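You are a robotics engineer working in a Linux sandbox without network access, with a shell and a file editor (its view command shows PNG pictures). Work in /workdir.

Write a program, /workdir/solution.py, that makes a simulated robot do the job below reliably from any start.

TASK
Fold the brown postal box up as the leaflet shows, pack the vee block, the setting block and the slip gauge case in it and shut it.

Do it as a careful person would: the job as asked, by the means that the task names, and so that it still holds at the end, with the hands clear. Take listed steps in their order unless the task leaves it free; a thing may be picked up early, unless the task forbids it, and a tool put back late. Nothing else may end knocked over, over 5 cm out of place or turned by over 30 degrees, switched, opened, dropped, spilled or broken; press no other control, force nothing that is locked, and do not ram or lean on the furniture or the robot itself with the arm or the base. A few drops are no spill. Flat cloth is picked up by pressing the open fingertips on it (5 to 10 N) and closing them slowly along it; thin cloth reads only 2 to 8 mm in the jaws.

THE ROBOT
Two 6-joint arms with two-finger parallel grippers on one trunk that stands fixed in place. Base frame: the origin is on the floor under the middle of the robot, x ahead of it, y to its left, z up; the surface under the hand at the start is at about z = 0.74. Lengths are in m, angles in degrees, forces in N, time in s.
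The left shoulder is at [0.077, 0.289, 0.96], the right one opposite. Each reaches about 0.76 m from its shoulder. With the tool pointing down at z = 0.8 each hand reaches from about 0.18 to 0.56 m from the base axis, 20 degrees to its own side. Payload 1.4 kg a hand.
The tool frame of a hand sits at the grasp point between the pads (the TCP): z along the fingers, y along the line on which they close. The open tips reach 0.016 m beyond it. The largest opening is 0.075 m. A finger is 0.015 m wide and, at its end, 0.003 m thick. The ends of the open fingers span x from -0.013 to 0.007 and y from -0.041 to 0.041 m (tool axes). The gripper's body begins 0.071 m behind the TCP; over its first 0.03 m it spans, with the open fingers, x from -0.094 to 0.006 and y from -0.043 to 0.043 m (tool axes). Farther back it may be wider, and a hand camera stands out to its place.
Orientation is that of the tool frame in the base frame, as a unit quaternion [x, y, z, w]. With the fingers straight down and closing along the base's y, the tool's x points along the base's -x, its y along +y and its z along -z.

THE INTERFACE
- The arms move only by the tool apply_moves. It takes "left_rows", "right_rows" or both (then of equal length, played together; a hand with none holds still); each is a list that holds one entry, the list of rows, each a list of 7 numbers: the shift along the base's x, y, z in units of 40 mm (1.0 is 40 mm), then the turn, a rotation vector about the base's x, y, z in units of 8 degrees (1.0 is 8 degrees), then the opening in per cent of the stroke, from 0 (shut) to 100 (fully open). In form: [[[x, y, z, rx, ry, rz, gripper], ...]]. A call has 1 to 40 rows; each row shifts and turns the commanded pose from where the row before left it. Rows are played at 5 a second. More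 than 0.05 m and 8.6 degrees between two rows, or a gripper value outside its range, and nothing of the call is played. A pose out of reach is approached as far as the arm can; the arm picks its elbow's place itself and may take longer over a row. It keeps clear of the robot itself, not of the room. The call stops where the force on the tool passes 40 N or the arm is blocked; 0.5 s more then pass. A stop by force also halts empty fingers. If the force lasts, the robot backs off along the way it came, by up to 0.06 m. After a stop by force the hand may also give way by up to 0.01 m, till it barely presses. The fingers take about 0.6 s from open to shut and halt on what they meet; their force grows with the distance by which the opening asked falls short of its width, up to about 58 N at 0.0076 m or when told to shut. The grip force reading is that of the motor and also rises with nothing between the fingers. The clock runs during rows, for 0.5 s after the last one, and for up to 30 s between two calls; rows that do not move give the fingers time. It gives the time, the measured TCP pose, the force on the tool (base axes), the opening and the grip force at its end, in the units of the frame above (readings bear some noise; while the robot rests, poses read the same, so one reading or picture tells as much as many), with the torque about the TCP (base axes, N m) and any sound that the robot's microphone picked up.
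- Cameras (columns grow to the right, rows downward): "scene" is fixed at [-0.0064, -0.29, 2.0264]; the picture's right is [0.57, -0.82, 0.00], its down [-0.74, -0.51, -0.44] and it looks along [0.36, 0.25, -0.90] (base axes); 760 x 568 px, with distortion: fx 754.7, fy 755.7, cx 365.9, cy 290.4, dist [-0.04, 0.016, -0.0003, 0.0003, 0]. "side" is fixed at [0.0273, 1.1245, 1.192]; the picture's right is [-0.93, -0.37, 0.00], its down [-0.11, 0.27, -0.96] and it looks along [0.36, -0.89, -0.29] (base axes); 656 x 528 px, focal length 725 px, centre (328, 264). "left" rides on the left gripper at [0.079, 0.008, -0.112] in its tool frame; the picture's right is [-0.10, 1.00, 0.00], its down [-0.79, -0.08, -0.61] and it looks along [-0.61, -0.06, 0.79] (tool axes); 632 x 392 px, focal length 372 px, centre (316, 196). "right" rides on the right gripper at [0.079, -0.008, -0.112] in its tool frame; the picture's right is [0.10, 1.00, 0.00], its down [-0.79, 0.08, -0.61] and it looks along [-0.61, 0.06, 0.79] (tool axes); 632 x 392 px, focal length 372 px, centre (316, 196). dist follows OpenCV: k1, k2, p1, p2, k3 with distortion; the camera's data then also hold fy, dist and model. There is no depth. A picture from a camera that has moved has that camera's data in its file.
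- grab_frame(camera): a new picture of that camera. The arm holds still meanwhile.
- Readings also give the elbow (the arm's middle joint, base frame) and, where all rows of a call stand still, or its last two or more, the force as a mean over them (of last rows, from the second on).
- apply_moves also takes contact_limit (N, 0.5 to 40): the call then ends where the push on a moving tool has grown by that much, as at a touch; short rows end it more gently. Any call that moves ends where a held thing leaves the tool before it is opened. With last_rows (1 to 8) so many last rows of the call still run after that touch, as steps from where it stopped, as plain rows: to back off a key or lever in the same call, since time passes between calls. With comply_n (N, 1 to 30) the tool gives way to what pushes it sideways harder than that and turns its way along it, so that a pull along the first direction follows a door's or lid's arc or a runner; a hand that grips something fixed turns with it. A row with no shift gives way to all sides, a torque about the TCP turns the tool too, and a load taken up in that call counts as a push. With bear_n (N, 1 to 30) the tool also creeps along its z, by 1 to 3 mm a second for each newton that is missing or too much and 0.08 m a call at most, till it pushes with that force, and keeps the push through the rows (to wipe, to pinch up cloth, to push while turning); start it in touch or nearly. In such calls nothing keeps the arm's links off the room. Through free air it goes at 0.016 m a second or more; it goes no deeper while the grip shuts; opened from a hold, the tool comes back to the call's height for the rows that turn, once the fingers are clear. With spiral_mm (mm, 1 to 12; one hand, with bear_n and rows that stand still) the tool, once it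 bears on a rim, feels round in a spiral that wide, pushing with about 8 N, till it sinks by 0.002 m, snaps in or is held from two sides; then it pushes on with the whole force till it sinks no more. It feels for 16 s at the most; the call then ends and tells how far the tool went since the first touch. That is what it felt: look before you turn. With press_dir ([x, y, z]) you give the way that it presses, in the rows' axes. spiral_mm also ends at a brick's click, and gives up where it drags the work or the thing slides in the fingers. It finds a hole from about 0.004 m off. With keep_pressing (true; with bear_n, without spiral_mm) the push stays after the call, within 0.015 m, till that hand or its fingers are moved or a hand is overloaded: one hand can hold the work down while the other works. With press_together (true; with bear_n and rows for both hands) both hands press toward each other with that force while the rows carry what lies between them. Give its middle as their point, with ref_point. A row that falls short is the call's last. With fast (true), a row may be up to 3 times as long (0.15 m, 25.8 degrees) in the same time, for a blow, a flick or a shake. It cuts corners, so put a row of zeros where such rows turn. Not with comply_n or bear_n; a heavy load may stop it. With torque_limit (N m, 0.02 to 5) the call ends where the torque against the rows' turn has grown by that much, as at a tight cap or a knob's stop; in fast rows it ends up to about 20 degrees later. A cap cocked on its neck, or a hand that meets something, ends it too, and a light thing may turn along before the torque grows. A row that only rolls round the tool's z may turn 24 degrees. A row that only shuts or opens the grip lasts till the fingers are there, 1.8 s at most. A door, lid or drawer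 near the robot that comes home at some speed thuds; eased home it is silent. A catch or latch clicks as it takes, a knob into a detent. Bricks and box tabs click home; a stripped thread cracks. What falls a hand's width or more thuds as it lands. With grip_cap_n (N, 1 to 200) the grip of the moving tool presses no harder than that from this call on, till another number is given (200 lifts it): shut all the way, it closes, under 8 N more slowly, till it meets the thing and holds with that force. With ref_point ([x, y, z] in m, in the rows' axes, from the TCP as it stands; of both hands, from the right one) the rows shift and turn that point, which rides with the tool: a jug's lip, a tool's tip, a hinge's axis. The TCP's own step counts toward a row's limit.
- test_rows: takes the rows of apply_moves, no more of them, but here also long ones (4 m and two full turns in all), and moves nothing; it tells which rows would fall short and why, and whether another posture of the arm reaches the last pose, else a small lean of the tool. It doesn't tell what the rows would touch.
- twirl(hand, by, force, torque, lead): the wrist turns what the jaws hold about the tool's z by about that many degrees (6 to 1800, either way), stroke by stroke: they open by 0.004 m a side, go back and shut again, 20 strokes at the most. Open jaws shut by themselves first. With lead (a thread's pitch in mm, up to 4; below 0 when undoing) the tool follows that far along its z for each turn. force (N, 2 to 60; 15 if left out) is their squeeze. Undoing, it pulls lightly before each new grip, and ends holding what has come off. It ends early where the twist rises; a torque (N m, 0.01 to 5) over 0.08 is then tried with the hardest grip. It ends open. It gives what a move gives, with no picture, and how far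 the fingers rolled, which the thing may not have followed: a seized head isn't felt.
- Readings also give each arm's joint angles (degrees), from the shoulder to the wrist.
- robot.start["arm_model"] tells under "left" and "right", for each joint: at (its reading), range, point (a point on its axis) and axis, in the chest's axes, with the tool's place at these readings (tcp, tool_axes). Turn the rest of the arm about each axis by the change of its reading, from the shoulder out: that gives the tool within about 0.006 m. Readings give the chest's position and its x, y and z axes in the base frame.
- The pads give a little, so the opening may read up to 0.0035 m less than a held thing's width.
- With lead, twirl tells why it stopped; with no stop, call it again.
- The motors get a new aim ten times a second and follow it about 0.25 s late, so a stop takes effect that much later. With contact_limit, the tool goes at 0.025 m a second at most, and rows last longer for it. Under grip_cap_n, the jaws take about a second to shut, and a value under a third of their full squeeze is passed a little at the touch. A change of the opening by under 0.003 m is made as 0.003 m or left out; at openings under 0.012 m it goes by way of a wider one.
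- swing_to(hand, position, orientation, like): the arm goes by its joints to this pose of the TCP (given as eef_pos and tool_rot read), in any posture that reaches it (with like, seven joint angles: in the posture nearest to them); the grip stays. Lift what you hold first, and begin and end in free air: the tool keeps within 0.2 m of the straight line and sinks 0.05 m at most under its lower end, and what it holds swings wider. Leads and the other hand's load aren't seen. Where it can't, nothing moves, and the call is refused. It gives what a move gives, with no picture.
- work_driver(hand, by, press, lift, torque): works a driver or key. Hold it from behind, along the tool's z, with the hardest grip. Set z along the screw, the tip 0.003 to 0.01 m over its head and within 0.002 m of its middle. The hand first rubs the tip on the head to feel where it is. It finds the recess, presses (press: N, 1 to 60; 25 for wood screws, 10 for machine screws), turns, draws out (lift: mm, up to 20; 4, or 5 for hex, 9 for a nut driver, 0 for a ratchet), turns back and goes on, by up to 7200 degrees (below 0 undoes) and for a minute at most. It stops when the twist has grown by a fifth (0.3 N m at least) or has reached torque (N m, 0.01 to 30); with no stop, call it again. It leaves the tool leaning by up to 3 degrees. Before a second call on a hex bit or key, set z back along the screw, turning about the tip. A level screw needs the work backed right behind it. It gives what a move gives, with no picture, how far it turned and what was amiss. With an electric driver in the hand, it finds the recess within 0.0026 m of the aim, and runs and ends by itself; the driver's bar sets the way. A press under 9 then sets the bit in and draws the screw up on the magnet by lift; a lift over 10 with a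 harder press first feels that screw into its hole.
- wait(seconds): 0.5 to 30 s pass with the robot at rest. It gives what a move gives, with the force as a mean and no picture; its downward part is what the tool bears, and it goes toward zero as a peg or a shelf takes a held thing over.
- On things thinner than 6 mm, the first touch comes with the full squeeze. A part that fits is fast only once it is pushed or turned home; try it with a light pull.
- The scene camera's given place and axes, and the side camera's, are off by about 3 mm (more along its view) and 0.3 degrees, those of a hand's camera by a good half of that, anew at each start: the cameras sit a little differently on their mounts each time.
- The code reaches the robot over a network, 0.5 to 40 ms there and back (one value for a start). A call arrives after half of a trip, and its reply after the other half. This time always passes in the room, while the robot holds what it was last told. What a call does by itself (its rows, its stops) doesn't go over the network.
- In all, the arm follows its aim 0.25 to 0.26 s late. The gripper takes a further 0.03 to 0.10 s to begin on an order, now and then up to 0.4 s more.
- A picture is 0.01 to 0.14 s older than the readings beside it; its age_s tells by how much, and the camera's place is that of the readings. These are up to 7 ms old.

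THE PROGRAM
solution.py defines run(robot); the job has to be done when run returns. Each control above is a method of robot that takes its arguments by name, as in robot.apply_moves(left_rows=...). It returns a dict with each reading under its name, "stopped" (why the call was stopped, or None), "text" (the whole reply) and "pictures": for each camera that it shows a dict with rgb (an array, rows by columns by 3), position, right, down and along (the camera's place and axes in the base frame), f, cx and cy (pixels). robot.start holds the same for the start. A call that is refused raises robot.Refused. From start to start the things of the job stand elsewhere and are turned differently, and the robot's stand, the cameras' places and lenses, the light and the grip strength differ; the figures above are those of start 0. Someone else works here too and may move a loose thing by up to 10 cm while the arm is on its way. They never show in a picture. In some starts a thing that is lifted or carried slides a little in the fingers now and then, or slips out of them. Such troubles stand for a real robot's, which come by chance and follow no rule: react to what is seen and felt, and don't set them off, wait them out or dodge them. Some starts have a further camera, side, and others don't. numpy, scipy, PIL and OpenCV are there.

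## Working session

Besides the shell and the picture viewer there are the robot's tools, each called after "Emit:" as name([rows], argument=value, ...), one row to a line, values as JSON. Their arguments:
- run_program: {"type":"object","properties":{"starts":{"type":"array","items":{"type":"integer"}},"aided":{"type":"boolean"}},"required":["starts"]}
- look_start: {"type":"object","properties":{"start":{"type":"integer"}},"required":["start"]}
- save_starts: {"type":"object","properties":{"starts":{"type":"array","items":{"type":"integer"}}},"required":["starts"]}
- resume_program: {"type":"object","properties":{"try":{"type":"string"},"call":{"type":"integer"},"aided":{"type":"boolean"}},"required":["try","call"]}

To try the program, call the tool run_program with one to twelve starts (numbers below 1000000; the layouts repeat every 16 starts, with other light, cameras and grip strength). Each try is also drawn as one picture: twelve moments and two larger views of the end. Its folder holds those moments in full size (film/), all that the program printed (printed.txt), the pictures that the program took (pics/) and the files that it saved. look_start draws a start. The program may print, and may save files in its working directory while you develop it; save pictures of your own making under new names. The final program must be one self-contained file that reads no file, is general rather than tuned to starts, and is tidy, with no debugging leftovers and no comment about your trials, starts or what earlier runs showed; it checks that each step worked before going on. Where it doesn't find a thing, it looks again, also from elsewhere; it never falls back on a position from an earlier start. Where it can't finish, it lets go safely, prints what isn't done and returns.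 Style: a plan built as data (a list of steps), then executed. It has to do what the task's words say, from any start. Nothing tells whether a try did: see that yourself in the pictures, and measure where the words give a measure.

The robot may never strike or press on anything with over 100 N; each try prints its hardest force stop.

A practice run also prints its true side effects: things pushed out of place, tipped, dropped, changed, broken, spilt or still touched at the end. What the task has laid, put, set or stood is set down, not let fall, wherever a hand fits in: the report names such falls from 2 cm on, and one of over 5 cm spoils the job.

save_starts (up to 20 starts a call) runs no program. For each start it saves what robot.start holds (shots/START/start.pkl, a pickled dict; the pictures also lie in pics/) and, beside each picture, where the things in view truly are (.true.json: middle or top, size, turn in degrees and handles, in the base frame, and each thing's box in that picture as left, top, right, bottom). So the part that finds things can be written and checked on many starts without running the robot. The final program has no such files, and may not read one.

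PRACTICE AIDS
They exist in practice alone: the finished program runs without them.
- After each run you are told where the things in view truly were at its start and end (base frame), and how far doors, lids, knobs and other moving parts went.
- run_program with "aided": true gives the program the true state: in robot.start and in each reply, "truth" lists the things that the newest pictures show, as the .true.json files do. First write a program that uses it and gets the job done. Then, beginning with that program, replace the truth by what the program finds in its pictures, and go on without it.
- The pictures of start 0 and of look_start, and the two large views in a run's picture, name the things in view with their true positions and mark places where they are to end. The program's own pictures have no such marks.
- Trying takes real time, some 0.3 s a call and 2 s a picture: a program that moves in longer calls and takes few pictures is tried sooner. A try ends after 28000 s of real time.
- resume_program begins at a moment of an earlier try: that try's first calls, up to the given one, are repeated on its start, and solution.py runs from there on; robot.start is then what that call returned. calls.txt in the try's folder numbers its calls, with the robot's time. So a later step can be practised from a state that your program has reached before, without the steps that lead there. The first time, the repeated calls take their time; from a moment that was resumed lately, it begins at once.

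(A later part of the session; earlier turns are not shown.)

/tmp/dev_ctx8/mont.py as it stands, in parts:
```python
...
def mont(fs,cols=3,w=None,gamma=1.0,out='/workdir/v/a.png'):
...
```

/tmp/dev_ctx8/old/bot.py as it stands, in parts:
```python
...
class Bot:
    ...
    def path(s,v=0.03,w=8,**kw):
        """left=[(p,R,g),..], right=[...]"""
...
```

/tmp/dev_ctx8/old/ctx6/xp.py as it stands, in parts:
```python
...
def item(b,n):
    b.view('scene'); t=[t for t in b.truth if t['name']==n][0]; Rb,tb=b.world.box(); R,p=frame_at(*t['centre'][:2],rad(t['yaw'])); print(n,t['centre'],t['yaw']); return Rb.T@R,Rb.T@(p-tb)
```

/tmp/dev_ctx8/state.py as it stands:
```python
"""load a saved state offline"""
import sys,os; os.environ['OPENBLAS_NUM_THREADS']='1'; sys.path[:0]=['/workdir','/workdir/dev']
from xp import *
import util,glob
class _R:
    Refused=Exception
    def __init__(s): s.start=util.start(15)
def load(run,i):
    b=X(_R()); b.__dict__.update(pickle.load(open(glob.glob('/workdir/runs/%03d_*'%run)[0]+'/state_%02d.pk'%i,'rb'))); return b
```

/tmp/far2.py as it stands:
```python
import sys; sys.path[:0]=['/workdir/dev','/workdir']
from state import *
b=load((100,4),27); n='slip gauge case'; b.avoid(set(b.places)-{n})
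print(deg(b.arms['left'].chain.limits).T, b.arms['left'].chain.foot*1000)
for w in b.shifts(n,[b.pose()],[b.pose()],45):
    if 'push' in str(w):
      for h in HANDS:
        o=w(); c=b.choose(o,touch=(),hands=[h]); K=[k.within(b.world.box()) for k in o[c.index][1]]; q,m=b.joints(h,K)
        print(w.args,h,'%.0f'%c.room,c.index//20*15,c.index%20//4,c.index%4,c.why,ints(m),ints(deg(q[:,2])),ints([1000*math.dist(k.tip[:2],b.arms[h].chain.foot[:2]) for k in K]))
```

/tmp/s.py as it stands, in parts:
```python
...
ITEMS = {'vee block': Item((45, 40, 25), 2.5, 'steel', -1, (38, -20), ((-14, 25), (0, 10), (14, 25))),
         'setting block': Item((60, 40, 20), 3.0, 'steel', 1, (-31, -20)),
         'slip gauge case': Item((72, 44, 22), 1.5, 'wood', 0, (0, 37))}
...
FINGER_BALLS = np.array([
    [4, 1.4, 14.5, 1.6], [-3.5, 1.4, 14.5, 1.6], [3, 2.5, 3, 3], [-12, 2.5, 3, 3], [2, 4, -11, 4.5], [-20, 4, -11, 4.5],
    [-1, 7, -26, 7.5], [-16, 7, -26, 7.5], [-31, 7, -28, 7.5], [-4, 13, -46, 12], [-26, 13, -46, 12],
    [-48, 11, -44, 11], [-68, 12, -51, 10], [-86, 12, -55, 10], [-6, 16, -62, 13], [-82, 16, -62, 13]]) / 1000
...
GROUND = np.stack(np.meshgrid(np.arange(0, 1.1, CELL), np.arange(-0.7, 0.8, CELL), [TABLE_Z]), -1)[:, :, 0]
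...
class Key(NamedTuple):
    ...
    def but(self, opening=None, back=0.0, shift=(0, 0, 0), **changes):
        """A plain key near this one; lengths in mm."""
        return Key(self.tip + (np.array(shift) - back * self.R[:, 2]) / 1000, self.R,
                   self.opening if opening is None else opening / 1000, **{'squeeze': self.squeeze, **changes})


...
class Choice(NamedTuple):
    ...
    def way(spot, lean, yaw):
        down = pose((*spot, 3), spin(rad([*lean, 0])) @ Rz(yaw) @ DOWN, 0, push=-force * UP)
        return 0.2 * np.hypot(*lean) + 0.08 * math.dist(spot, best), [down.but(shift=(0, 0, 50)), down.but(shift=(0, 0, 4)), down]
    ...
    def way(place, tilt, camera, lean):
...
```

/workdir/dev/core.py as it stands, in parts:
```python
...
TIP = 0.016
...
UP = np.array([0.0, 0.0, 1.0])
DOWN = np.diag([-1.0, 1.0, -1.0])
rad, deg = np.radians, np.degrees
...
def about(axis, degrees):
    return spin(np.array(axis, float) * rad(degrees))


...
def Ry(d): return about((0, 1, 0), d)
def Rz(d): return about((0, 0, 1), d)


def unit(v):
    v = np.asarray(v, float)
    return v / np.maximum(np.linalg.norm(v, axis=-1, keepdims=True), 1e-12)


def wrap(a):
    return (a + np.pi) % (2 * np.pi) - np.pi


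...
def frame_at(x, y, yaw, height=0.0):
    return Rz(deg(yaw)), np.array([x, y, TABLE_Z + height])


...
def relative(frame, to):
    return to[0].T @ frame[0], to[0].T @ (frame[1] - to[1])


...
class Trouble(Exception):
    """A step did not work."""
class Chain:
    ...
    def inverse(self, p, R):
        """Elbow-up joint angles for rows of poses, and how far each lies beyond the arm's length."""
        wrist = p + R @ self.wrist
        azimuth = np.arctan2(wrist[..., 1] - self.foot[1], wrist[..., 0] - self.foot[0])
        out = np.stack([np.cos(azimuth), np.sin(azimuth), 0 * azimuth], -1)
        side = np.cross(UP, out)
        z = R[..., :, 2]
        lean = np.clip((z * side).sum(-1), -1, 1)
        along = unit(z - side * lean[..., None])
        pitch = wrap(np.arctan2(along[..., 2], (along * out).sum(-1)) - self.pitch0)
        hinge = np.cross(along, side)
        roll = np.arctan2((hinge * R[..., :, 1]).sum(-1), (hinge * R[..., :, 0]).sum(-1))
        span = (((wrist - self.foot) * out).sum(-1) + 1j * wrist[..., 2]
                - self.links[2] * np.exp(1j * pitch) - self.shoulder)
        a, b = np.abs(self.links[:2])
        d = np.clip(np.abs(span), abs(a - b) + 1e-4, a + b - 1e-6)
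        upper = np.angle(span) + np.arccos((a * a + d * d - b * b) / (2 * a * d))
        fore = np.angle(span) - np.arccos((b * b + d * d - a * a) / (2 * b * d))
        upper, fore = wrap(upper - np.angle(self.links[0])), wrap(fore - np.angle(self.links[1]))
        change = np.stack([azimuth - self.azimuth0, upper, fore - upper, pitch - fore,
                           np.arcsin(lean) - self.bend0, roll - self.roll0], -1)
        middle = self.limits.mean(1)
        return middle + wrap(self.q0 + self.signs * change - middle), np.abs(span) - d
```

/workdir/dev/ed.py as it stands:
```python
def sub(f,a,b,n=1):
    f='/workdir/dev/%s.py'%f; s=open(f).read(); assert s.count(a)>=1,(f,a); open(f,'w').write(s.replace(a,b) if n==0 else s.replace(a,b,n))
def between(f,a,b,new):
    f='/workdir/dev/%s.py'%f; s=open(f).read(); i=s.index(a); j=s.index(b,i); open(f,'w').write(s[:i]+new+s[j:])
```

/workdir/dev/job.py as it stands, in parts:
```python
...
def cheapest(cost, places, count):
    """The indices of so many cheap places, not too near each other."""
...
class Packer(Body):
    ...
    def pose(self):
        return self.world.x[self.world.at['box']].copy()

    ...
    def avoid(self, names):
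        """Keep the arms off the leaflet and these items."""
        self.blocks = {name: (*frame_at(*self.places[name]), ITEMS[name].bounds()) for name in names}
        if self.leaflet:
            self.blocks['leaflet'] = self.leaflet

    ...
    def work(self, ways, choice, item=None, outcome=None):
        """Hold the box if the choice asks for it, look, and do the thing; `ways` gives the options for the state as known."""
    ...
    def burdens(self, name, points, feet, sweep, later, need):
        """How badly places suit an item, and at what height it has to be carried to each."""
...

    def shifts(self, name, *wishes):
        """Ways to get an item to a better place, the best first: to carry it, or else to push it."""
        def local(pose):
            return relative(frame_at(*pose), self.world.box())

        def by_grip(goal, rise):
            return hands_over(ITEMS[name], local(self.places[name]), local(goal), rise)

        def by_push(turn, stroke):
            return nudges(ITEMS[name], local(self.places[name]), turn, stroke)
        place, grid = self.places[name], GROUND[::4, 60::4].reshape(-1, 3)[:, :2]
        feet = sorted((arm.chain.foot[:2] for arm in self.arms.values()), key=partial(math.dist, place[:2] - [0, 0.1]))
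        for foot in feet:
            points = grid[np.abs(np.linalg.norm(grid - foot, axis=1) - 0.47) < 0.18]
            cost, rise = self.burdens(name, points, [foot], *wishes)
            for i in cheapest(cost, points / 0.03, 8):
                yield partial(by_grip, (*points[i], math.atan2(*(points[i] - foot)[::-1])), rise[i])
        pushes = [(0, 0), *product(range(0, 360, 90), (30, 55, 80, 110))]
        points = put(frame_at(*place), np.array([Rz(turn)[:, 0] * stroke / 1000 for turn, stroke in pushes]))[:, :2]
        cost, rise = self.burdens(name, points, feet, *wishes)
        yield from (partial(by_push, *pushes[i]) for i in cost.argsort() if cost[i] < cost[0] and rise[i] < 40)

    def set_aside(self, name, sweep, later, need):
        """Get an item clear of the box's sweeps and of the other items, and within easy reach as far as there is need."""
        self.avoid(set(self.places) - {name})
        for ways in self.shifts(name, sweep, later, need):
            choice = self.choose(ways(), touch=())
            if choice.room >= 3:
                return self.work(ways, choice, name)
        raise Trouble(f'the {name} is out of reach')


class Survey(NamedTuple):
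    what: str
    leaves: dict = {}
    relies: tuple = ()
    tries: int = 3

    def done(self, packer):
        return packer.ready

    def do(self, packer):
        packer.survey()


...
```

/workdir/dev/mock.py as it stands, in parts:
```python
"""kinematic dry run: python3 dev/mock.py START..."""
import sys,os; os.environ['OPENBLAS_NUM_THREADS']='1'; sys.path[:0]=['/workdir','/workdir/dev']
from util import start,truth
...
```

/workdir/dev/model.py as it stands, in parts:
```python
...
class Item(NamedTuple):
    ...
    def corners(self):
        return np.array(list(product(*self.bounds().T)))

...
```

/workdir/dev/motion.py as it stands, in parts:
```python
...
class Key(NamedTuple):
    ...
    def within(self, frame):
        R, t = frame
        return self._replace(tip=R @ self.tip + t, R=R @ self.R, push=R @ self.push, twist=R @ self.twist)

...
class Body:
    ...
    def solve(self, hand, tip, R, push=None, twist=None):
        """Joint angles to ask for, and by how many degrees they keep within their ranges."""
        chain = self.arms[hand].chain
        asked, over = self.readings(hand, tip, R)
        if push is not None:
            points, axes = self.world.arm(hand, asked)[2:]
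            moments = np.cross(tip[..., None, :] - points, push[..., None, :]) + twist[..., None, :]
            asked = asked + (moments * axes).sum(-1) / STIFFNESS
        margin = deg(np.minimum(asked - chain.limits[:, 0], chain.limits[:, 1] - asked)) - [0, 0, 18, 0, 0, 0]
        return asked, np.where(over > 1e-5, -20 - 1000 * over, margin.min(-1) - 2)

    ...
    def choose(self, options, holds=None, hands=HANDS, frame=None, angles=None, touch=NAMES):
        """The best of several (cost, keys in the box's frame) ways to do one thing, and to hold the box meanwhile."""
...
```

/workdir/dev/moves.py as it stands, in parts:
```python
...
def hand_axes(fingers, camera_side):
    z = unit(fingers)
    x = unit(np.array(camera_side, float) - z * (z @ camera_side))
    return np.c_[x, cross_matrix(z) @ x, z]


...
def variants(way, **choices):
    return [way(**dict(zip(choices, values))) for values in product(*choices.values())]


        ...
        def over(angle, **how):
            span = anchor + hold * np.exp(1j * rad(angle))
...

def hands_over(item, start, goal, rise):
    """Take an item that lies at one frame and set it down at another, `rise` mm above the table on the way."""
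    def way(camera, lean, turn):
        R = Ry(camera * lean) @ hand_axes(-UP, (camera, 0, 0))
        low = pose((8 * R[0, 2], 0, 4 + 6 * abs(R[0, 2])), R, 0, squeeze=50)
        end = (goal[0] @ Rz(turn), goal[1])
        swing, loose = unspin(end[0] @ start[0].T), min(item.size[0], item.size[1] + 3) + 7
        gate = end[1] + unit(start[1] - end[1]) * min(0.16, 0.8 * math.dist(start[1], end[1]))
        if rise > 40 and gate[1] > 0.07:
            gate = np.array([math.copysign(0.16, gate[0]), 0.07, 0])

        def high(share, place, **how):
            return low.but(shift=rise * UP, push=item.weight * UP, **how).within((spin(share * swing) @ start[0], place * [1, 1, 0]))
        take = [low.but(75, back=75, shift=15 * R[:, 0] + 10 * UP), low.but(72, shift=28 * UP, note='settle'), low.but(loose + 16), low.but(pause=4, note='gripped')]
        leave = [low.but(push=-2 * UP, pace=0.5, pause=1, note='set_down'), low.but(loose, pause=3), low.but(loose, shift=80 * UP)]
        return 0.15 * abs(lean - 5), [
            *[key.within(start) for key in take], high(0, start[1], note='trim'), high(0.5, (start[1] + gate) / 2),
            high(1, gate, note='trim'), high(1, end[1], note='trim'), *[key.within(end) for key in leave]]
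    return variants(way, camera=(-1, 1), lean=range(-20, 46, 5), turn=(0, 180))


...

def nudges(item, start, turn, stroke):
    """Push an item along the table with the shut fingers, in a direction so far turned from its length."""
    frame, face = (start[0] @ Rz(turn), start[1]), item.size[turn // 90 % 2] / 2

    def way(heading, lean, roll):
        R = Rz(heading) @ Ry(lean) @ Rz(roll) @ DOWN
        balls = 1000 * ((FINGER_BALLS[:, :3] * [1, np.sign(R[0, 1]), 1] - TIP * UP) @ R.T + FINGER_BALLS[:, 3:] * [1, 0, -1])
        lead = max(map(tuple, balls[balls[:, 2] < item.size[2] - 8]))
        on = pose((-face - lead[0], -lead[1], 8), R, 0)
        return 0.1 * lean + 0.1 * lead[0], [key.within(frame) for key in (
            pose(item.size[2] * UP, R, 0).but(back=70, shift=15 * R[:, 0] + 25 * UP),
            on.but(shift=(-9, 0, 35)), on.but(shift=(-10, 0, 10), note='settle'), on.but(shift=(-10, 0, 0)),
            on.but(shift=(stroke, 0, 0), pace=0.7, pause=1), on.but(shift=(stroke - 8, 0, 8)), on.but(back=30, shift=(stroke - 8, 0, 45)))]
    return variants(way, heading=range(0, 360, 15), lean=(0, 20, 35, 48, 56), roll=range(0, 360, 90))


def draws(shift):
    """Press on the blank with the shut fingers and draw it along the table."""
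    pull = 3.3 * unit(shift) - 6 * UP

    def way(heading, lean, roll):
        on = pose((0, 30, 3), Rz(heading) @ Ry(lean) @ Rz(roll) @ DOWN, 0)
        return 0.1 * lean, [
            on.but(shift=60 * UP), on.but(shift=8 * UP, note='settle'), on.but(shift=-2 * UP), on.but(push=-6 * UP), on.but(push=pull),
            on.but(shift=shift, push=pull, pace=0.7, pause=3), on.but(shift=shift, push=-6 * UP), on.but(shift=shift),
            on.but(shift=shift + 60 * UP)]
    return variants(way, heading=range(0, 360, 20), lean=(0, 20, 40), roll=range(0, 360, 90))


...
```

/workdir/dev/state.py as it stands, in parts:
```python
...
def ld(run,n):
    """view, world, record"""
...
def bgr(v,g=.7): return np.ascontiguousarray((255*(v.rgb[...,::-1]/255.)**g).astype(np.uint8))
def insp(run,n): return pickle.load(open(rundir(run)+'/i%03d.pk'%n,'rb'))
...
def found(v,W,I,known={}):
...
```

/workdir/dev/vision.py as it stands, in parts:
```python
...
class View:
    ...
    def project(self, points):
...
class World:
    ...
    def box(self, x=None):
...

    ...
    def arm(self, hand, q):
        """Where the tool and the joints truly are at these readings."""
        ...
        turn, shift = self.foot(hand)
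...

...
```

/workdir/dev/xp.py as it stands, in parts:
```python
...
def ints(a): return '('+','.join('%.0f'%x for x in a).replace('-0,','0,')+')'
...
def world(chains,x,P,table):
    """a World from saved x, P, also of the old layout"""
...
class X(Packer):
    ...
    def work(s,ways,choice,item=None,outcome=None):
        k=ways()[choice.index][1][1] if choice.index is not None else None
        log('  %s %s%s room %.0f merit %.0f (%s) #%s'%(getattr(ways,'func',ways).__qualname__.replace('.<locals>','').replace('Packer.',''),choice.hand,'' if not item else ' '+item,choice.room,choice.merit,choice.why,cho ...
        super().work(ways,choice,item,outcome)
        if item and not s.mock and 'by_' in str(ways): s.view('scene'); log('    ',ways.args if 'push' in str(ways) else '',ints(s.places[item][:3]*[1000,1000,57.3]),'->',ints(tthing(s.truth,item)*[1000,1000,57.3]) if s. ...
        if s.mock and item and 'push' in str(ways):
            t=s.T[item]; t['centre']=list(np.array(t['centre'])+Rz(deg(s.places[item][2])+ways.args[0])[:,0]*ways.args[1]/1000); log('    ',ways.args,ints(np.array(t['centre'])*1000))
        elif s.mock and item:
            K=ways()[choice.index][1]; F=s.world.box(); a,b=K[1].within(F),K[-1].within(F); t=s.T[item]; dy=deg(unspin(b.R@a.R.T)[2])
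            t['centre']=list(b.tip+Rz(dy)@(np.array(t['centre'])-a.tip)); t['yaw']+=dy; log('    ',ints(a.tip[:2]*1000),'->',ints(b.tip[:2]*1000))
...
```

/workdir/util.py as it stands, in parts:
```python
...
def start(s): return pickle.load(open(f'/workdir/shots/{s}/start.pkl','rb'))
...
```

```bash
cd /workdir && python3 - <<'E'
import sys; sys.path[:0]=['/workdir/dev']
from ed import *
sub('core',"a + b - 1e-6)","a + b - 0.002)")
sub('core',"np.abs(span) - d","np.abs(span) - (a + b - 0.002)")
sub('motion',"np.where(over > 1e-5, -20 - 1000 * over, margin.min(-1) - 2)","np.minimum(margin.min(-1) - 2, -over * np.where(over > 0, 200, 1000))")
sub('motion','"""Joint angles to ask for, and by how many degrees they keep within their ranges."""','"""Joint angles to ask for, and by how many degrees or mm they keep within the arm\'s range."""')
sub('moves',"""    def way(heading, lean, roll):
        R = Rz(heading) @ Ry(lean) @ Rz(roll) @ DOWN
        balls""","""    def way(heading, lean, roll, aside):
        R = Rz(heading) @ Ry(lean) @ Rz(roll) @ DOWN
        balls""")
sub('moves',"-lead[1], 8), R, 0)","aside - lead[1], 8), R, 0)")
sub('moves',"return 0.1 * lean + 0.1 * lead[0], [","return 0.1 * lean + 0.1 * lead[0] + abs(aside), [")
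sub('moves',"lean=(0, 20, 35, 48, 56), roll=range(0, 360, 90))","lean=(10, 30, 45, 56), roll=range(0, 360, 90), aside=(0, -10, 10))")
E
python3 dev/mock.py 2 10 4 15; grep -A1 by_push /tmp/mock/{2,10,4,15}/log.txt | cut -c11-110
```

```text
left: []
left: ['pack the slip gauge case']
left: ['pack the vee block']
left: []
2 moves 5 aside 6 5 tight [] | ['pack the slip gauge case: the slip gauge case is out of reach', 'pack the slip gauge case: the slip gauge case is out of reach'] LEFT [] t=906 real=55
10 moves 5 aside 6 0 tight [] | ['pack the vee block: the vee block is out of reach', 'pack the vee block: the vee block is out of reach'] LEFT ['pack the vee block'] t=730 real=60
4 moves 3 aside 3 1 tight [] | ['pack the slip gauge case: the slip gauge case is out of reach', 'pack the slip gauge case: the slip gauge case is out of reach'] LEFT ['pack the slip gauge case'] t=716 real=54
15 moves 4 aside 3 2 tight [] | [] LEFT [] t=802 real=39
2/log.txt:  shifts.by_push right vee block room 21 merit 111 (joints) #15 (400,90,-14)
2/log.txt-     (90, 110) (531,-202,752)

2/log.txt:  shifts.by_push right slip gauge case room 7 merit 91 (joints) #377 (400,90,-14)
2/log.txt-     (0, 110) (707,107,751)

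2/log.txt:  shifts.by_push left slip gauge case room 5 merit 95 (joints) #321 (400,90,-14)
2/log.txt-     (0, 30) (703,137,751)

2/log.txt:  shifts.by_push left slip gauge case room 13 merit 102 (joints) #219 (400,90,-14)
2/log.txt-     (0, 30) (700,167,751)

2/log.txt:  shifts.by_push left slip gauge case room 5 merit 91 (joints) #33 (400,90,-14)
2/log.txt-     (90, 110) (591,156,751)

4/log.txt:  shifts.by_push right slip gauge case room 15 merit 108 (table) #471 (440,70,-14)
4/log.txt-     (0, 55) (738,28,751)

15/log.txt:  shifts.by_push right setting block room 18 merit 109 (joints) #123 (400,90,-14)
15/log.txt-     (90, 110) (608,-224,750)

15/log.txt:  shifts.by_push left slip gauge case room 14 merit 107 (joints) #855 (400,90,-14)
15/log.txt-     (180, 110) (609,-148,751)
```

Emit:
resume_program(try="100_start4", call=433, aided=true)

```text
start 4: the program ran to its end; ended at 1157 s after 99 calls; force stops 0; side effects: none; picture: runs/105_start4/film.png
truly, at the start (base frame, m): brown postal box middle [0.377, 0.148, 0.741], turned -55.0 degrees; vee block middle [0.652, -0.135, 0.752], turned -51.0 degrees; brown postal box inside top [0.378, 0.149, 0.743], turned -55.0 degrees; setting block middle [0.594, -0.062, 0.75], turned -152.0 degrees; slip gauge case middle [0.717, -0.023, 0.751], turned 67.0 degrees; brown postal box left front ear middle [0.244, 0.177, 0.741], turned to 0.0 degrees (shut 90.0, open 0.0); brown postal box left side middle [0.319, 0.23, 0.741], turned to 0.0 degrees (shut 90.0, open 0.0); brown postal box front wall middle [0.303, 0.096, 0.741], turned to -0.0 degrees (shut 90.0, open 0.0); brown postal box wall top middle [0.284, 0.083, 0.741], turned to 0.0 degrees (shut 90.0, open 0.0); brown postal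 box inner wall middle [0.266, 0.07, 0.741], turned to 0.0 degrees (shut 90.0, open 0.0); brown postal box left back ear middle [0.393, 0.282, 0.741], turned to 0.0 degrees (shut 90.0, open 0.0); brown postal box back wall middle [0.451, 0.2, 0.741], turned to -0.0 degrees (shut 90.0, open 0.0); brown postal box right front ear middle [0.36, 0.013, 0.741], turned to 0.0 degrees (shut 90.0, open 0.0); brown postal box right side middle [0.435, 0.066, 0.741], turned to 0.0 degrees (shut 90.0, open 0.0); brown postal box right back ear middle [0.508, 0.118, 0.741], turned to 0.0 degrees (shut 90.0, open 0.0); brown postal box left lid wing middle [0.471, 0.326, 0.741], turned to 0.0 degrees (shut 90.0, open 0.0)
truly, at the end (base frame, m): brown postal box middle [0.449, 0.085, 0.741], turned -13.0 degrees; vee block middle [0.484, 0.059, 0.755], turned -101.0 degrees; brown postal box inside top [0.449, 0.087, 0.743], turned -13.0 degrees; setting block middle [0.41, 0.068, 0.753], turned 167.0 degrees; slip gauge case middle [0.463, 0.115, 0.754], turned -14.0 degrees; brown postal box left lid wing middle [0.409, 0.252, 0.812], turned to 89.2 degrees (shut 90.0, open 0.0); brown postal box lid flap middle [0.498, 0.291, 0.85], turned to 66.3 degrees (shut 90.0, open 0.0); brown postal box lid middle [0.485, 0.24, 0.799], turned to 0.1 degrees (shut 90.0, open 0.0); brown postal box left back ear middle [0.407, 0.167, 0.76], turned to 85.6 degrees (shut 90.0, open 0.0); brown postal box right lid wing middle [0.558, 0.217, 0.812], turned to 93.2 degrees (shut 90.0, open 0.0); brown postal box back wall middle [0.469, 0.171, 0.752], turned to 33.5 degrees (shut 90.0, open 0.0); brown postal box left side middle [0.369, 0.104, 0.761], turned to 90.0 degrees (shut 90.0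, open 0.0); brown postal box right back ear middle [0.523, 0.14, 0.76], turned to 84.0 degrees (shut 90.0, open 0.0); brown postal box wall top middle [0.433, 0.019, 0.779], turned to 89.7 degrees (shut 90.0, open 0.0); brown postal box front wall middle [0.432, 0.015, 0.761], turned to 89.2 degrees (shut 90.0, open 0.0); brown postal box inner wall middle [0.434, 0.022, 0.761], turned to 89.3 degrees (shut 90.0, open 0.0)
truly, parts that move: brown postal box left front ear turns from 90 (shut) to 0 (open) degrees: 0 at the start, 0 to 0 on the way, 0 at the end; brown postal box left side turns from 90 (shut) to 0 (open) degrees: 0 at the start, 0 to 90 on the way, 90 at the end; brown postal box front wall turns from 90 (shut) to 0 (open) degrees: -0 at the start, -0 to 89.2 on the way, 89.2 at the end; brown postal box wall top turns from 90 (shut) to 0 (open) degrees: 0 at the start, 0 to 89.7 on the way, 89.7 at the end; brown postal box inner wall turns from 90 (shut) to 0 (open) degrees: 0 at the start, 0 to 89.3 on the way, 89.3 at the end; brown postal box left back ear turns from 90 (shut) to 0 (open) degrees: 0 at the start, 0 to 85.6 on the way, 85.6 at the end; brown postal box back wall turns from 90 (shut) to 0 (open) degrees: -0 at the start, -0 to 33.5 on the way, 33.5 at the end; brown postal box right front ear turns from 90 (shut) to 0 (open) degrees: 0 at the start, 0 to 0 on the way, 0 at the end
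left: []
```

```bash
cd /workdir && cut -c1-160 runs/105*/log.txt | head -30
```

```text
27 pack the slip gauge case  t=983.1 call=433 real=0
  shifts.by_push left slip gauge case room 3 merit 97 (joints) #861 (441,94,-13)
    sight v157 corr (4,0,-4)
     (180, 110) (715,-14,66) -> (703,-116,94)
27 pack the slip gauge case  t=1007.2 call=446 real=21
  shifts.by_push right slip gauge case room 10 merit 102 (joints) #939 (441,94,-13)
    sight v160 corr (-3,-4,-1)
     (180, 110) (694,-110,92) -> (705,-217,94)
27 pack the slip gauge case  t=1027.8 call=455 real=38
  shifts.by_push right slip gauge case room 6 merit 97 (joints) #27 (441,94,-13)
    sight v163 corr (-5,-2,-3)
     (90, 110) (692,-211,91) -> (594,-223,93)
27 pack the slip gauge case  t=1046.9 call=463 real=53
  shifts.by_push right slip gauge case room 25 merit 111 (joints) #15 (441,94,-13)
    sight v166 corr (-4,-3,-2)
     (90, 30) (583,-217,91) -> (563,-225,92)
27 pack the slip gauge case  t=1065.4 call=472 real=69
  shifts.by_grip right slip gauge case room 11 merit 108 (joints) #14 (441,94,-13)
    sight v169 corr (-5,-6,0)
      (551,-224,93) -> (540,-162,17)
27 pack the slip gauge case  t=1090.9 call=488 real=97
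  Pack.do.ways right slip gauge case room 9 merit 103 (joints) #55 (441,94,-13)
pack the slip gauge case: the slip gauge case has been moved
    => i175 box(0,0,-0) peak 14
27 pack the slip gauge case  t=1107.3 call=501 real=115
  Pack.do.ways right slip gauge case room 9 merit 96 (joints) #26 (441,94,-13)
pack the slip gauge case: the slip gauge case has been moved
    => i181 box(0,0,0) peak 8
27 pack the slip gauge case  t=1121.7 call=512 real=130
  Pack.do.ways right slip gauge case room 9 merit 99 (joints) #26 (441,94,-13)
```

```bash
cd /workdir && sed -i "s/b=load((100,4),27); n='slip gauge case'/b=load('\/tmp\/mock\/10',25); n='vee block'; print({k:ints(p*1000) for k,p in b.places.items()},ints(b.pose()*1000))/; /chain.limits/d; s/c.index\/\/20\*15,c.index%20\/\/4,c.index%4/c.index\/\/48*15,c.index%48\/\/12,c.index%12\/\/3,c.index%3/; s/,ints(deg(q\[:,2\]))//" /tmp/far2.py; python3 /tmp/far2.py; tail -n +30 runs/105*/log.txt; python3 - <<'E'
import sys; sys.path[:0]=['/workdir/dev','/workdir']
from state import *
ims=[]
I=insp(105,175)
for n in (171,172,173,174):
    v,W,d=ld(105,n)
    F=found(v,W,I,I['places']); print(n,v.name,{k:('%.2f'%f,ints(p*[1000,1000,57,1000])) for k,(f,p) in F.items()})
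    im=bgr(v)
    for k,(f,p) in F.items():
        for q in v.project(put(frame_at(*p),ITEMS[k].corners())): cv2.circle(im,tuple(q.astype(int)),1,(0,255,255),-1)
    if v.name=='scene':
        c=v.project(np.array([[.54,-.1,.75]]))[0].astype(int); im=cv2.resize(im[c[1]-65:c[1]+65,c[0]-105:c[0]+105],(632,392))
    ims.append(im)
mont(ims,2)
E
```

```text
{'vee block': '(722,26,4014,0)', 'setting block': '(576,-140,300,0)', 'slip gauge case': '(496,500,430,0)'} (420,70,419)
(270, 110) left -10 30 2 3 2 joints (16,-10,-10,-10,18,18,18) (672,772,773,773,658,665,645)
(270, 110) right -6 90 3 3 2 joints (8,-5,-5,-6,15,14,14) (692,770,771,771,724,726,703)
(0, 110) left -3 255 3 1 1 joints (-1,-2,-3,-3,8,8,7) (677,747,747,747,713,715,693)
(0, 110) right -14 345 2 3 1 joints (20,-14,-14,-14,20,20,20) (692,789,790,790,680,687,666)
(270, 80) left -10 30 2 3 2 joints (16,-10,-10,-10,18,17,17) (672,772,773,773,686,694,673)
(270, 80) right -6 90 3 3 2 joints (8,-5,-5,-6,13,10,12) (692,770,771,771,734,737,714)
(0, 80) left -3 255 3 1 1 joints (-1,-2,-3,-3,6,6,5) (677,747,747,747,720,722,700)
(0, 80) right -14 345 2 3 1 joints (20,-14,-14,-14,13,6,21) (692,789,790,790,707,714,693)
(270, 55) left -10 30 2 3 2 joints (16,-10,-10,-10,10,3,17) (672,772,773,773,710,718,697)
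(270, 55) right -6 90 3 3 2 joints (8,-5,-5,-6,3,0,11) (692,770,771,771,743,746,723)
(0, 55) left -3 255 3 1 1 joints (-1,-2,-3,-3,5,4,3) (677,747,747,747,726,729,708)
(0, 55) right -14 345 2 3 1 joints (20,-14,-14,-14,-2,-4,3) (692,789,790,790,730,737,716)
(270, 30) left -10 30 2 3 2 joints (16,-10,-10,-10,-3,-4,-0) (672,772,773,773,734,742,722)
(270, 30) right -6 90 3 3 2 joints (8,-5,-5,-6,-2,-2,9) (692,770,771,771,753,756,734)
(0, 30) left -3 255 3 1 1 joints (-1,-2,-3,-3,2,0,1) (677,747,747,747,734,736,716)
(0, 30) right -14 345 2 3 1 joints (20,-14,-14,-14,-7,-8,-4) (692,789,790,790,753,760,739)
  Pack.do.ways right slip gauge case room 9 merit 99 (joints) #26 (441,94,-13)
    sight v186 corr (-7,0,1)
    => i187 box(0,0,-0) peak 12
    lies at (11,32,180) v190
LEFT [] t=1156 real=177
171 scene {'vee block': ('0.95', '(477,70,-10,3)'), 'setting block': ('0.95', '(402,80,-14,3)')}
172 right {}
173 right {'slip gauge case': ('0.95', '(528,-156,197,0)')}
174 right {'slip gauge case': ('0.90', '(507,-165,200,0)')}
```

View /workdir/v/a.png

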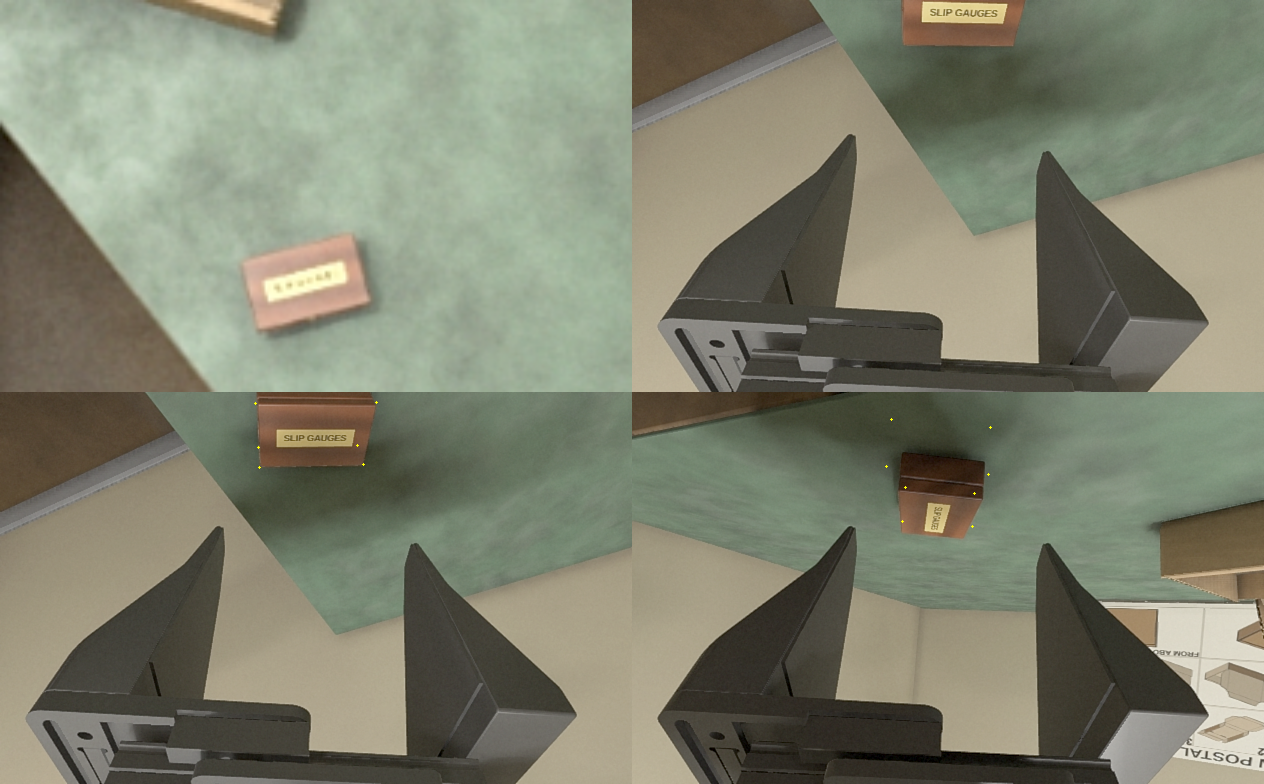

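```bash
cd /workdir && grep -n "class View" -A42 dev/vision.py; cat dev/evitems.py
```

```text
4:class View:
5-    """One picture with its lens, its colours measured against the table's green, and where it was taken from."""
6-
7-    def __init__(self, name, picture, q=None, cast=None):
8-        self.name, self.q = name, q
9-        self.rgb = picture['rgb']
10-        self.R = orthonormal(np.array([picture['right'], picture['down'], picture['along']]).T)
11-        self.t = np.array(picture['position'], float)
12-        self.given = (self.R, self.t)
13-        self.f = np.array([picture['f'], picture.get('fy', picture['f'])])
14-        self.c = np.array([picture['cx'], picture['cy']])
15-        self.dist = np.array(picture['dist'], float) if picture.get('dist') is not None else np.zeros(5)
16-        self.size = np.array(self.rgb.shape[1::-1])
17-        sharp = cv2.GaussianBlur(self.rgb.astype(np.float32), (0, 0), 0.7) + 4
18-        soft = cv2.GaussianBlur(self.rgb.astype(np.float32), (0, 0), 1.1) + 4
19-        self.red = sharp[..., 0]
20-        self.light = np.log(sharp.mean(-1))
21-        warm, yellow = np.log(soft[..., 0] / soft[..., 1]), np.log(soft[..., 1] / soft[..., 2])
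22-        self.cast = self.table_colour(warm, yellow, soft[..., 1] > 35, cast)
23-        self.warm, self.yellow = warm - self.cast[0], yellow - self.cast[1]
24-        self.card = ramp(self.warm, 0.22, 0.3) * ramp(self.warm, 0.58, 0.52) * ramp(self.yellow, -0.02, 0.04)
25-        self.table = ramp(self.warm, 0.13, 0.07) * ramp(self.yellow, -0.14, -0.09)
26-        self.colours = {'steel': ramp(self.warm, 0.08, 0.12) * ramp(self.warm, 0.31, 0.27),
27-                        'wood': ramp(self.warm - np.maximum(self.yellow - 0.12, 0), 0.41, 0.46)}
28-        self.clear = np.ones(self.warm.shape, np.float32)
29-
30-    @staticmethod
31-    def table_colour(warm, yellow, lit, earlier):
32-        green = lit & (yellow - 1.6 * warm > 0.3) & (warm < 0.02)
33-        if earlier is not None and green.sum() < 3000:
34-            return earlier
35-        if green.sum() < 200:
36-            return np.array([-0.15, 0.2])
37-        return np.array([np.median(warm[green]), np.median(yellow[green])])
38-
39-    def project(self, points):
40-        d = (np.asarray(points) - self.t) @ self.R
41-        depth = np.maximum(d[..., 2], 1e-3)
42-        x, y = d[..., 0] / depth, d[..., 1] / depth
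43-        k1, k2, p1, p2, k3 = self.dist
44-        r2 = np.minimum(x * x + y * y, 1.5)
45-        k = 1 + r2 * (k1 + r2 * (k2 + r2 * k3))
46-        return np.stack([x * k + 2 * p1 * x * y + p2 * (r2 + 2 * x * x),
import sys; sys.path.insert(0,'/workdir/dev')
from state import *
cv2.setNumThreads(1)
def one(a):
    run,n=a; v,W,d=ld(run,n); I=insp(run,insps(run)[0]); o=[]
    if n<12: return o
    for solid in [block_corners(*I['leaflet'])]*bool(I['leaflet']): v.hide(solid)
    T={k:tthing(d['truth'],k) for k in ITEMS}; names=[k for k in ITEMS ]
    F=found(v,W,I)
    for k in names:
        if T[k] is None: continue
        c=put(frame_at(*T[k]),ITEMS[k].corners()); area=cv2.contourArea(v.outline(c))/256+1
        vis=v.total(v.clear,[c])/area if ((c-v.t)@v.R[:,2]>.05).all() else 0
        e=math.dist(F[k][1][:2],T[k][:2]) if k in F else -1
        y=deg(wrap((F[k][1][2]-T[k][2])*2*np.pi/ITEMS[k].period()))*ITEMS[k].period()/2/np.pi if k in F else 0
        o.append((run,n,v.name,k,vis,math.dist(c[0],v.t),e,y,F[k][0] if k in F else 0))
    return o
if __name__=='__main__':
    from multiprocessing import get_context
    runs=eval(sys.argv[1])
    def views(r):
        skip={k for n in insps(r) for k in insp(r,n)['views'][1:]}
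        return [n for n in (int(f[-6:-3]) for f in sorted(glob.glob(rundir(r)+'/v*.pk'))) if n not in skip]
    with get_context('fork').Pool(2) as p: R=sum(p.map(one,[(r,n) for r in runs for n in views(r)],4),[])
    for r in runs:
        for cam in (1,0):
            for k in ITEMS:
                S=[x for x in R if x[0]==r and (x[2]=='scene')==cam and x[3]==k]; V=[x for x in S if x[4]>.9 and (cam or x[5]<.45)]
                miss=[x[1] for x in V if x[6]<0]; wrong=['%d:%.2f'%(x[1],x[8]) for x in S if x[6]>.025]; yaw=[x[1] for x in V if abs(x[7])>10 and x[6]<.025]
                if miss or wrong or yaw: print(r,['hand','scene'][cam],k,len(V),'miss',len(miss),miss[:5],'wrong',len(wrong),wrong[:5],'yaw',len(yaw),yaw[:4],"fit %.2f"%min([x[8] for x in V if x[6]>0]+[1]))
```

Emit:
save_starts(starts=[16,17,18,19,20,21,22,23,24,25,26,27,28,29,30,31,32,33,34,35])

```text
shots/16: start.pkl, pics/000_scene.true.json, pics/000_right.true.json, pics/000_left.true.json, pics/000_side.true.json
shots/17: start.pkl, pics/000_scene.true.json, pics/000_right.true.json, pics/000_left.true.json, pics/000_side.true.json
shots/18: start.pkl, pics/000_scene.true.json, pics/000_right.true.json, pics/000_left.true.json, pics/000_side.true.json
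shots/19: start.pkl, pics/000_scene.true.json, pics/000_right.true.json, pics/000_left.true.json, pics/000_side.true.json
shots/20: start.pkl, pics/000_scene.true.json, pics/000_right.true.json, pics/000_left.true.json, pics/000_side.true.json
shots/21: start.pkl, pics/000_scene.true.json, pics/000_right.true.json, pics/000_left.true.json, pics/000_side.true.json
shots/22: start.pkl, pics/000_scene.true.json, pics/000_right.true.json, pics/000_left.true.json, pics/000_side.true.json
shots/23: start.pkl, pics/000_scene.true.json, pics/000_right.true.json, pics/000_left.true.json, pics/000_side.true.json
shots/24: start.pkl, pics/000_scene.true.json, pics/000_right.true.json, pics/000_left.true.json, pics/000_side.true.json
shots/25: start.pkl, pics/000_scene.true.json, pics/000_right.true.json, pics/000_left.true.json, pics/000_side.true.json
shots/26: start.pkl, pics/000_scene.true.json, pics/000_right.true.json, pics/000_left.true.json, pics/000_side.true.json
shots/27: start.pkl, pics/000_scene.true.json, pics/000_right.true.json, pics/000_left.true.json, pics/000_side.true.json
shots/28: start.pkl, pics/000_scene.true.json, pics/000_right.true.json, pics/000_left.true.json, pics/000_side.true.json
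shots/29: start.pkl, pics/000_scene.true.json, pics/000_right.true.json, pics/000_left.true.json, pics/000_side.true.json
shots/30: start.pkl, pics/000_scene.true.json, pics/000_right.true.json, pics/000_left.true.json, pics/000_side.true.json
shots/31: start.pkl, pics/000_scene.true.json, pics/000_right.true.json, pics/000_left.true.json, pics/000_side.true.json
shots/32: start.pkl, pics/000_scene.true.json, pics/000_right.true.json, pics/000_left.true.json, pics/000_side.true.json
shots/33: start.pkl, pics/000_scene.true.json, pics/000_right.true.json, pics/000_left.true.json, pics/000_side.true.json
shots/34: start.pkl, pics/000_scene.true.json, pics/000_right.true.json, pics/000_left.true.json, pics/000_side.true.json
shots/35: start.pkl, pics/000_scene.true.json, pics/000_right.true.json, pics/000_left.true.json, pics/000_side.true.json
```

```bash
cd /workdir && cat util.py | head -20; python3 - <<'E'
import sys; sys.path[:0]=['/workdir/dev']
from ed import *
between('moves',"def nudges(","def draws(",'''def nudges(item, start, turn, stroke, bearing):
    """Push an item along the table with the shut fingers; the push and the arm's bearing are turned so far from its length."""
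    frame, face = (start[0] @ Rz(turn), start[1]), np.abs(Rz(turn)[:2, 0]) @ item.size[:2] / 2

    def way(heading, lean, roll):
        R = Rz(bearing - turn + heading) @ Ry(-lean) @ Rz(roll) @ DOWN
        balls = 1000 * ((FINGER_BALLS[:, :3] * [1, np.sign(R[0, 1]), 1] - TIP * UP) @ R.T + FINGER_BALLS[:, 3:] * [1, 0, -1])
        lead = max(map(tuple, balls[balls[:, 2] < item.size[2] - 9]))
        on = pose((-face - lead[0], 3 * R[1, 2] - lead[1], 9), R, 0)
        return 0.1 * lean + 0.1 * lead[0], [key.within(frame) for key in (
            over(item, R), on.but(shift=(-9, 0, 35)), on.but(shift=(-10, 0, 10), note='settle'), on.but(shift=(-10, 0, 0)),
            on.but(shift=(stroke, 0, 0), pace=0.7, pause=1), on.but(shift=(stroke - 8, 0, 8)), on.but(back=30, shift=(stroke - 8, 0, 45)))]
    return variants(way, heading=range(-32, 33, 8), lean=(10, 30, 45, 55, 62), roll=range(0, 360, 90))


''')
sub('moves',"def hands_over(",'''def over(item, R):
    """A pose near one with these axes from which the camera sees an item steeply and whole."""
    lean = deg(math.asin(-R[2, 0]))
    R = about(R[:, 1], max(lean - 20, 0)) @ R
    return pose(item.size[2] / 2 * UP, R, 75).but(back=75 + 3 * max(lean - 20, 0), shift=15 * R[:, 0] + 10 * UP)


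def hands_over(''')
sub('moves',"take = [low.but(75, back=75, shift=15 * R[:, 0] + 10 * UP), ","take = [over(item, R), ")
between('job',"    def shifts(","class Survey",'''    def shifts(self, name, *wishes):
        """Better places for an item, the best first, each with the ways to carry it there, or else to push it."""
        def local(pose):
            return relative(frame_at(*pose), self.world.box())

        def by_grip(goal, rise):
            return hands_over(ITEMS[name], local(self.places[name]), local(goal), rise)

        def by_push(turn, stroke, foot):
            return nudges(ITEMS[name], local(self.places[name]), turn, stroke, deg(bearing(place[:2] - foot) - place[2]))
        place, grid = self.places[name], GROUND[::4, 60::4].reshape(-1, 3)[:, :2]
        feet = sorted((arm.chain.foot[:2] for arm in self.arms.values()), key=partial(math.dist, place[:2] - [0, 0.1]))
        for foot in feet:
            points = grid[np.abs(np.linalg.norm(grid - foot, axis=1) - 0.47) < 0.18]
            cost, rise = self.burdens(name, points, [foot], *wishes)
            for i in cheapest(cost, points / 0.03, 8):
                yield points[i], partial(by_grip, (*points[i], bearing(points[i] - foot)), rise[i])
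        turns, strokes = np.array([(0, 0), *product(range(0, 360, 15), (35, 70, 110))]).T
        points = place[:2] + np.c_[np.cos(place[2] + rad(turns)), np.sin(place[2] + rad(turns))] * strokes[:, None] / 1000
        cost, rise = self.burdens(name, points, feet, *wishes)
        gain = (cost[0] - cost) * (1 - 0.5 * np.abs(np.sin(rad(2 * turns)))) * (rise < 40)
        for i, foot in product(np.argsort(-gain)[:np.sum(gain > 0)], feet):
            if cdist([points[i], place[:2] - 0.035 * unit(points[i] - place[:2])], [foot]).max() < 0.75:
                yield points[i], partial(by_push, turns[i], strokes[i], foot)

    def set_aside(self, name, sweep, later, need):
        """Get an item clear of the box's sweeps and of the other items, and within easy reach as far as there is need."""
        self.avoid(set(self.places) - {name})
        for goal, ways in self.shifts(name, sweep, later, need):
            choice = self.choose(ways(), touch=())
            if choice.room >= 2:
                self.work(ways, choice, name)
                self.places[name][:2] = goal
                return
        raise Trouble(f'the {name} is out of reach')


''')
sub('job',"    relies: tuple = ()\n    tries: int = 10","    relies: tuple = ()\n    tries: int = 14")
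sub('core',"def wrap(",'''def bearing(way):
    return math.atan2(way[1], way[0])


def wrap(''')
sub('xp',"ways.args if 'push'","ints(ways.args[:2]) if 'push'"); sub('xp',"log('    ',ways.args,","log('    ',ints(ways.args[:2]),")
from job import *
for c in (-1,1):
  R = Ry(c * 40) @ hand_axes(-UP, (c, 0, 0)); k=over(ITEMS['vee block'],R); print(R[:,2],k.R[:,2],k.tip)
E
python3 dev/mock.py 2 10 4 15; grep -A1 by_push /tmp/mock/{2,10,4,15}/log.txt | grep -v '^--' | cut -c11-110 | sed 's/log.txt.//; s/shifts.by_push//' | paste - -
```

```text
import json, pickle, numpy as np, cv2
def project(cam,P):
    P=np.asarray(P,float); d=P-np.asarray(cam['position'])
    x=d@np.asarray(cam['right']); y=d@np.asarray(cam['down']); z=d@np.asarray(cam['along'])
    x=x/z; y=y/z
    if 'dist' in cam and cam['dist'] is not None:
        k1,k2,p1,p2,k3=cam['dist']; r2=x*x+y*y; k=1+k1*r2+k2*r2*r2+k3*r2**3
        x,y=x*k+2*p1*x*y+p2*(r2+2*x*x), y*k+p1*(r2+2*y*y)+2*p2*x*y
    return np.stack([cam['f']*x+cam['cx'],cam.get('fy',cam['f'])*y+cam['cy']],-1)
def truth(s):
    T={}
    for c in ['scene','left','right','side']:
        for t in json.load(open(f'/workdir/shots/{s}/pics/000_{c}.true.json'))['things']:
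            T[t['name']]=t
    return T
def start(s): return pickle.load(open(f'/workdir/shots/{s}/start.pkl','rb'))
def rect(cam,c,yaw,ur,vr,res,z):
    a=np.radians(yaw); u=np.arange(ur[0],ur[1],res); v=np.arange(vr[1],vr[0],-res)
    U,V=np.meshgrid(u,v)
    P=np.stack([c[0]+U*np.cos(a)-V*np.sin(a),c[1]+U*np.sin(a)+V*np.cos(a),U*0+z],-1)
[ 0.64278761  0.         -0.76604444] [ 0.34202014  0.         -0.93969262] [-0.06026811  0.          0.1442282 ]
[-0.64278761  0.         -0.76604444] [-0.34202014  0.         -0.93969262] [0.06026811 0.         0.1442282 ]
left: []
left: []
left: []
left: []
2 moves 5 aside 5 6 tight [] | [] LEFT [] t=903 real=45
10 moves 5 aside 6 2 tight [] | [] LEFT [] t=863 real=39
4 moves 3 aside 4 3 tight [] | [] LEFT [] t=819 real=34
15 moves 4 aside 3 2 tight [] | [] LEFT [] t=803 real=38
2/   right vee block room 18 merit 112 (joints) #65 (400,90,-14)	2/     (90,110) (531,-202,752)
2/   right setting block room 18 merit 112 (joints) #5 (400,90,-14)	2/     (90,70) (516,-149,750)
2/   right slip gauge case room 9 merit 103 (joints) #95 (400,90,-14)	2/     (15,110) (679,101,751)
2/   left slip gauge case room 13 merit 105 (joints) #109 (400,90,-14)	2/     (90,70) (609,93,751)
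2/   left slip gauge case room 26 merit 110 (box) #11 (400,90,-14)	2/     (0,70) (602,163,751)
2/   left slip gauge case room 15 merit 110 (box) #65 (400,90,-14)	2/     (165,70) (591,94,751)
10/   left vee block room 7 merit 100 (table) #77 (400,110,-14)	10/     (15,110) (676,-74,752)
10/   right vee block room 10 merit 103 (joints) #71 (400,110,-14)	10/     (285,110) (576,-27,752)
4/   right vee block room 18 merit 109 (joints) #49 (440,70,-14)	4/     (180,110) (567,-204,752)
4/   left slip gauge case room 7 merit 100 (table) #97 (440,70,-14)	4/     (180,110) (674,-124,751)
4/   right slip gauge case room 12 merit 105 (joints) #129 (440,70,-14)	4/     (165,110) (606,-211,751)
15/   right setting block room 17 merit 110 (joints) #111 (400,90,-14)	15/     (90,110) (608,-224,750)
15/   right slip gauge case room 6 merit 99 (joints) #129 (400,90,-14)	15/     (180,110) (609,-148,751)
```

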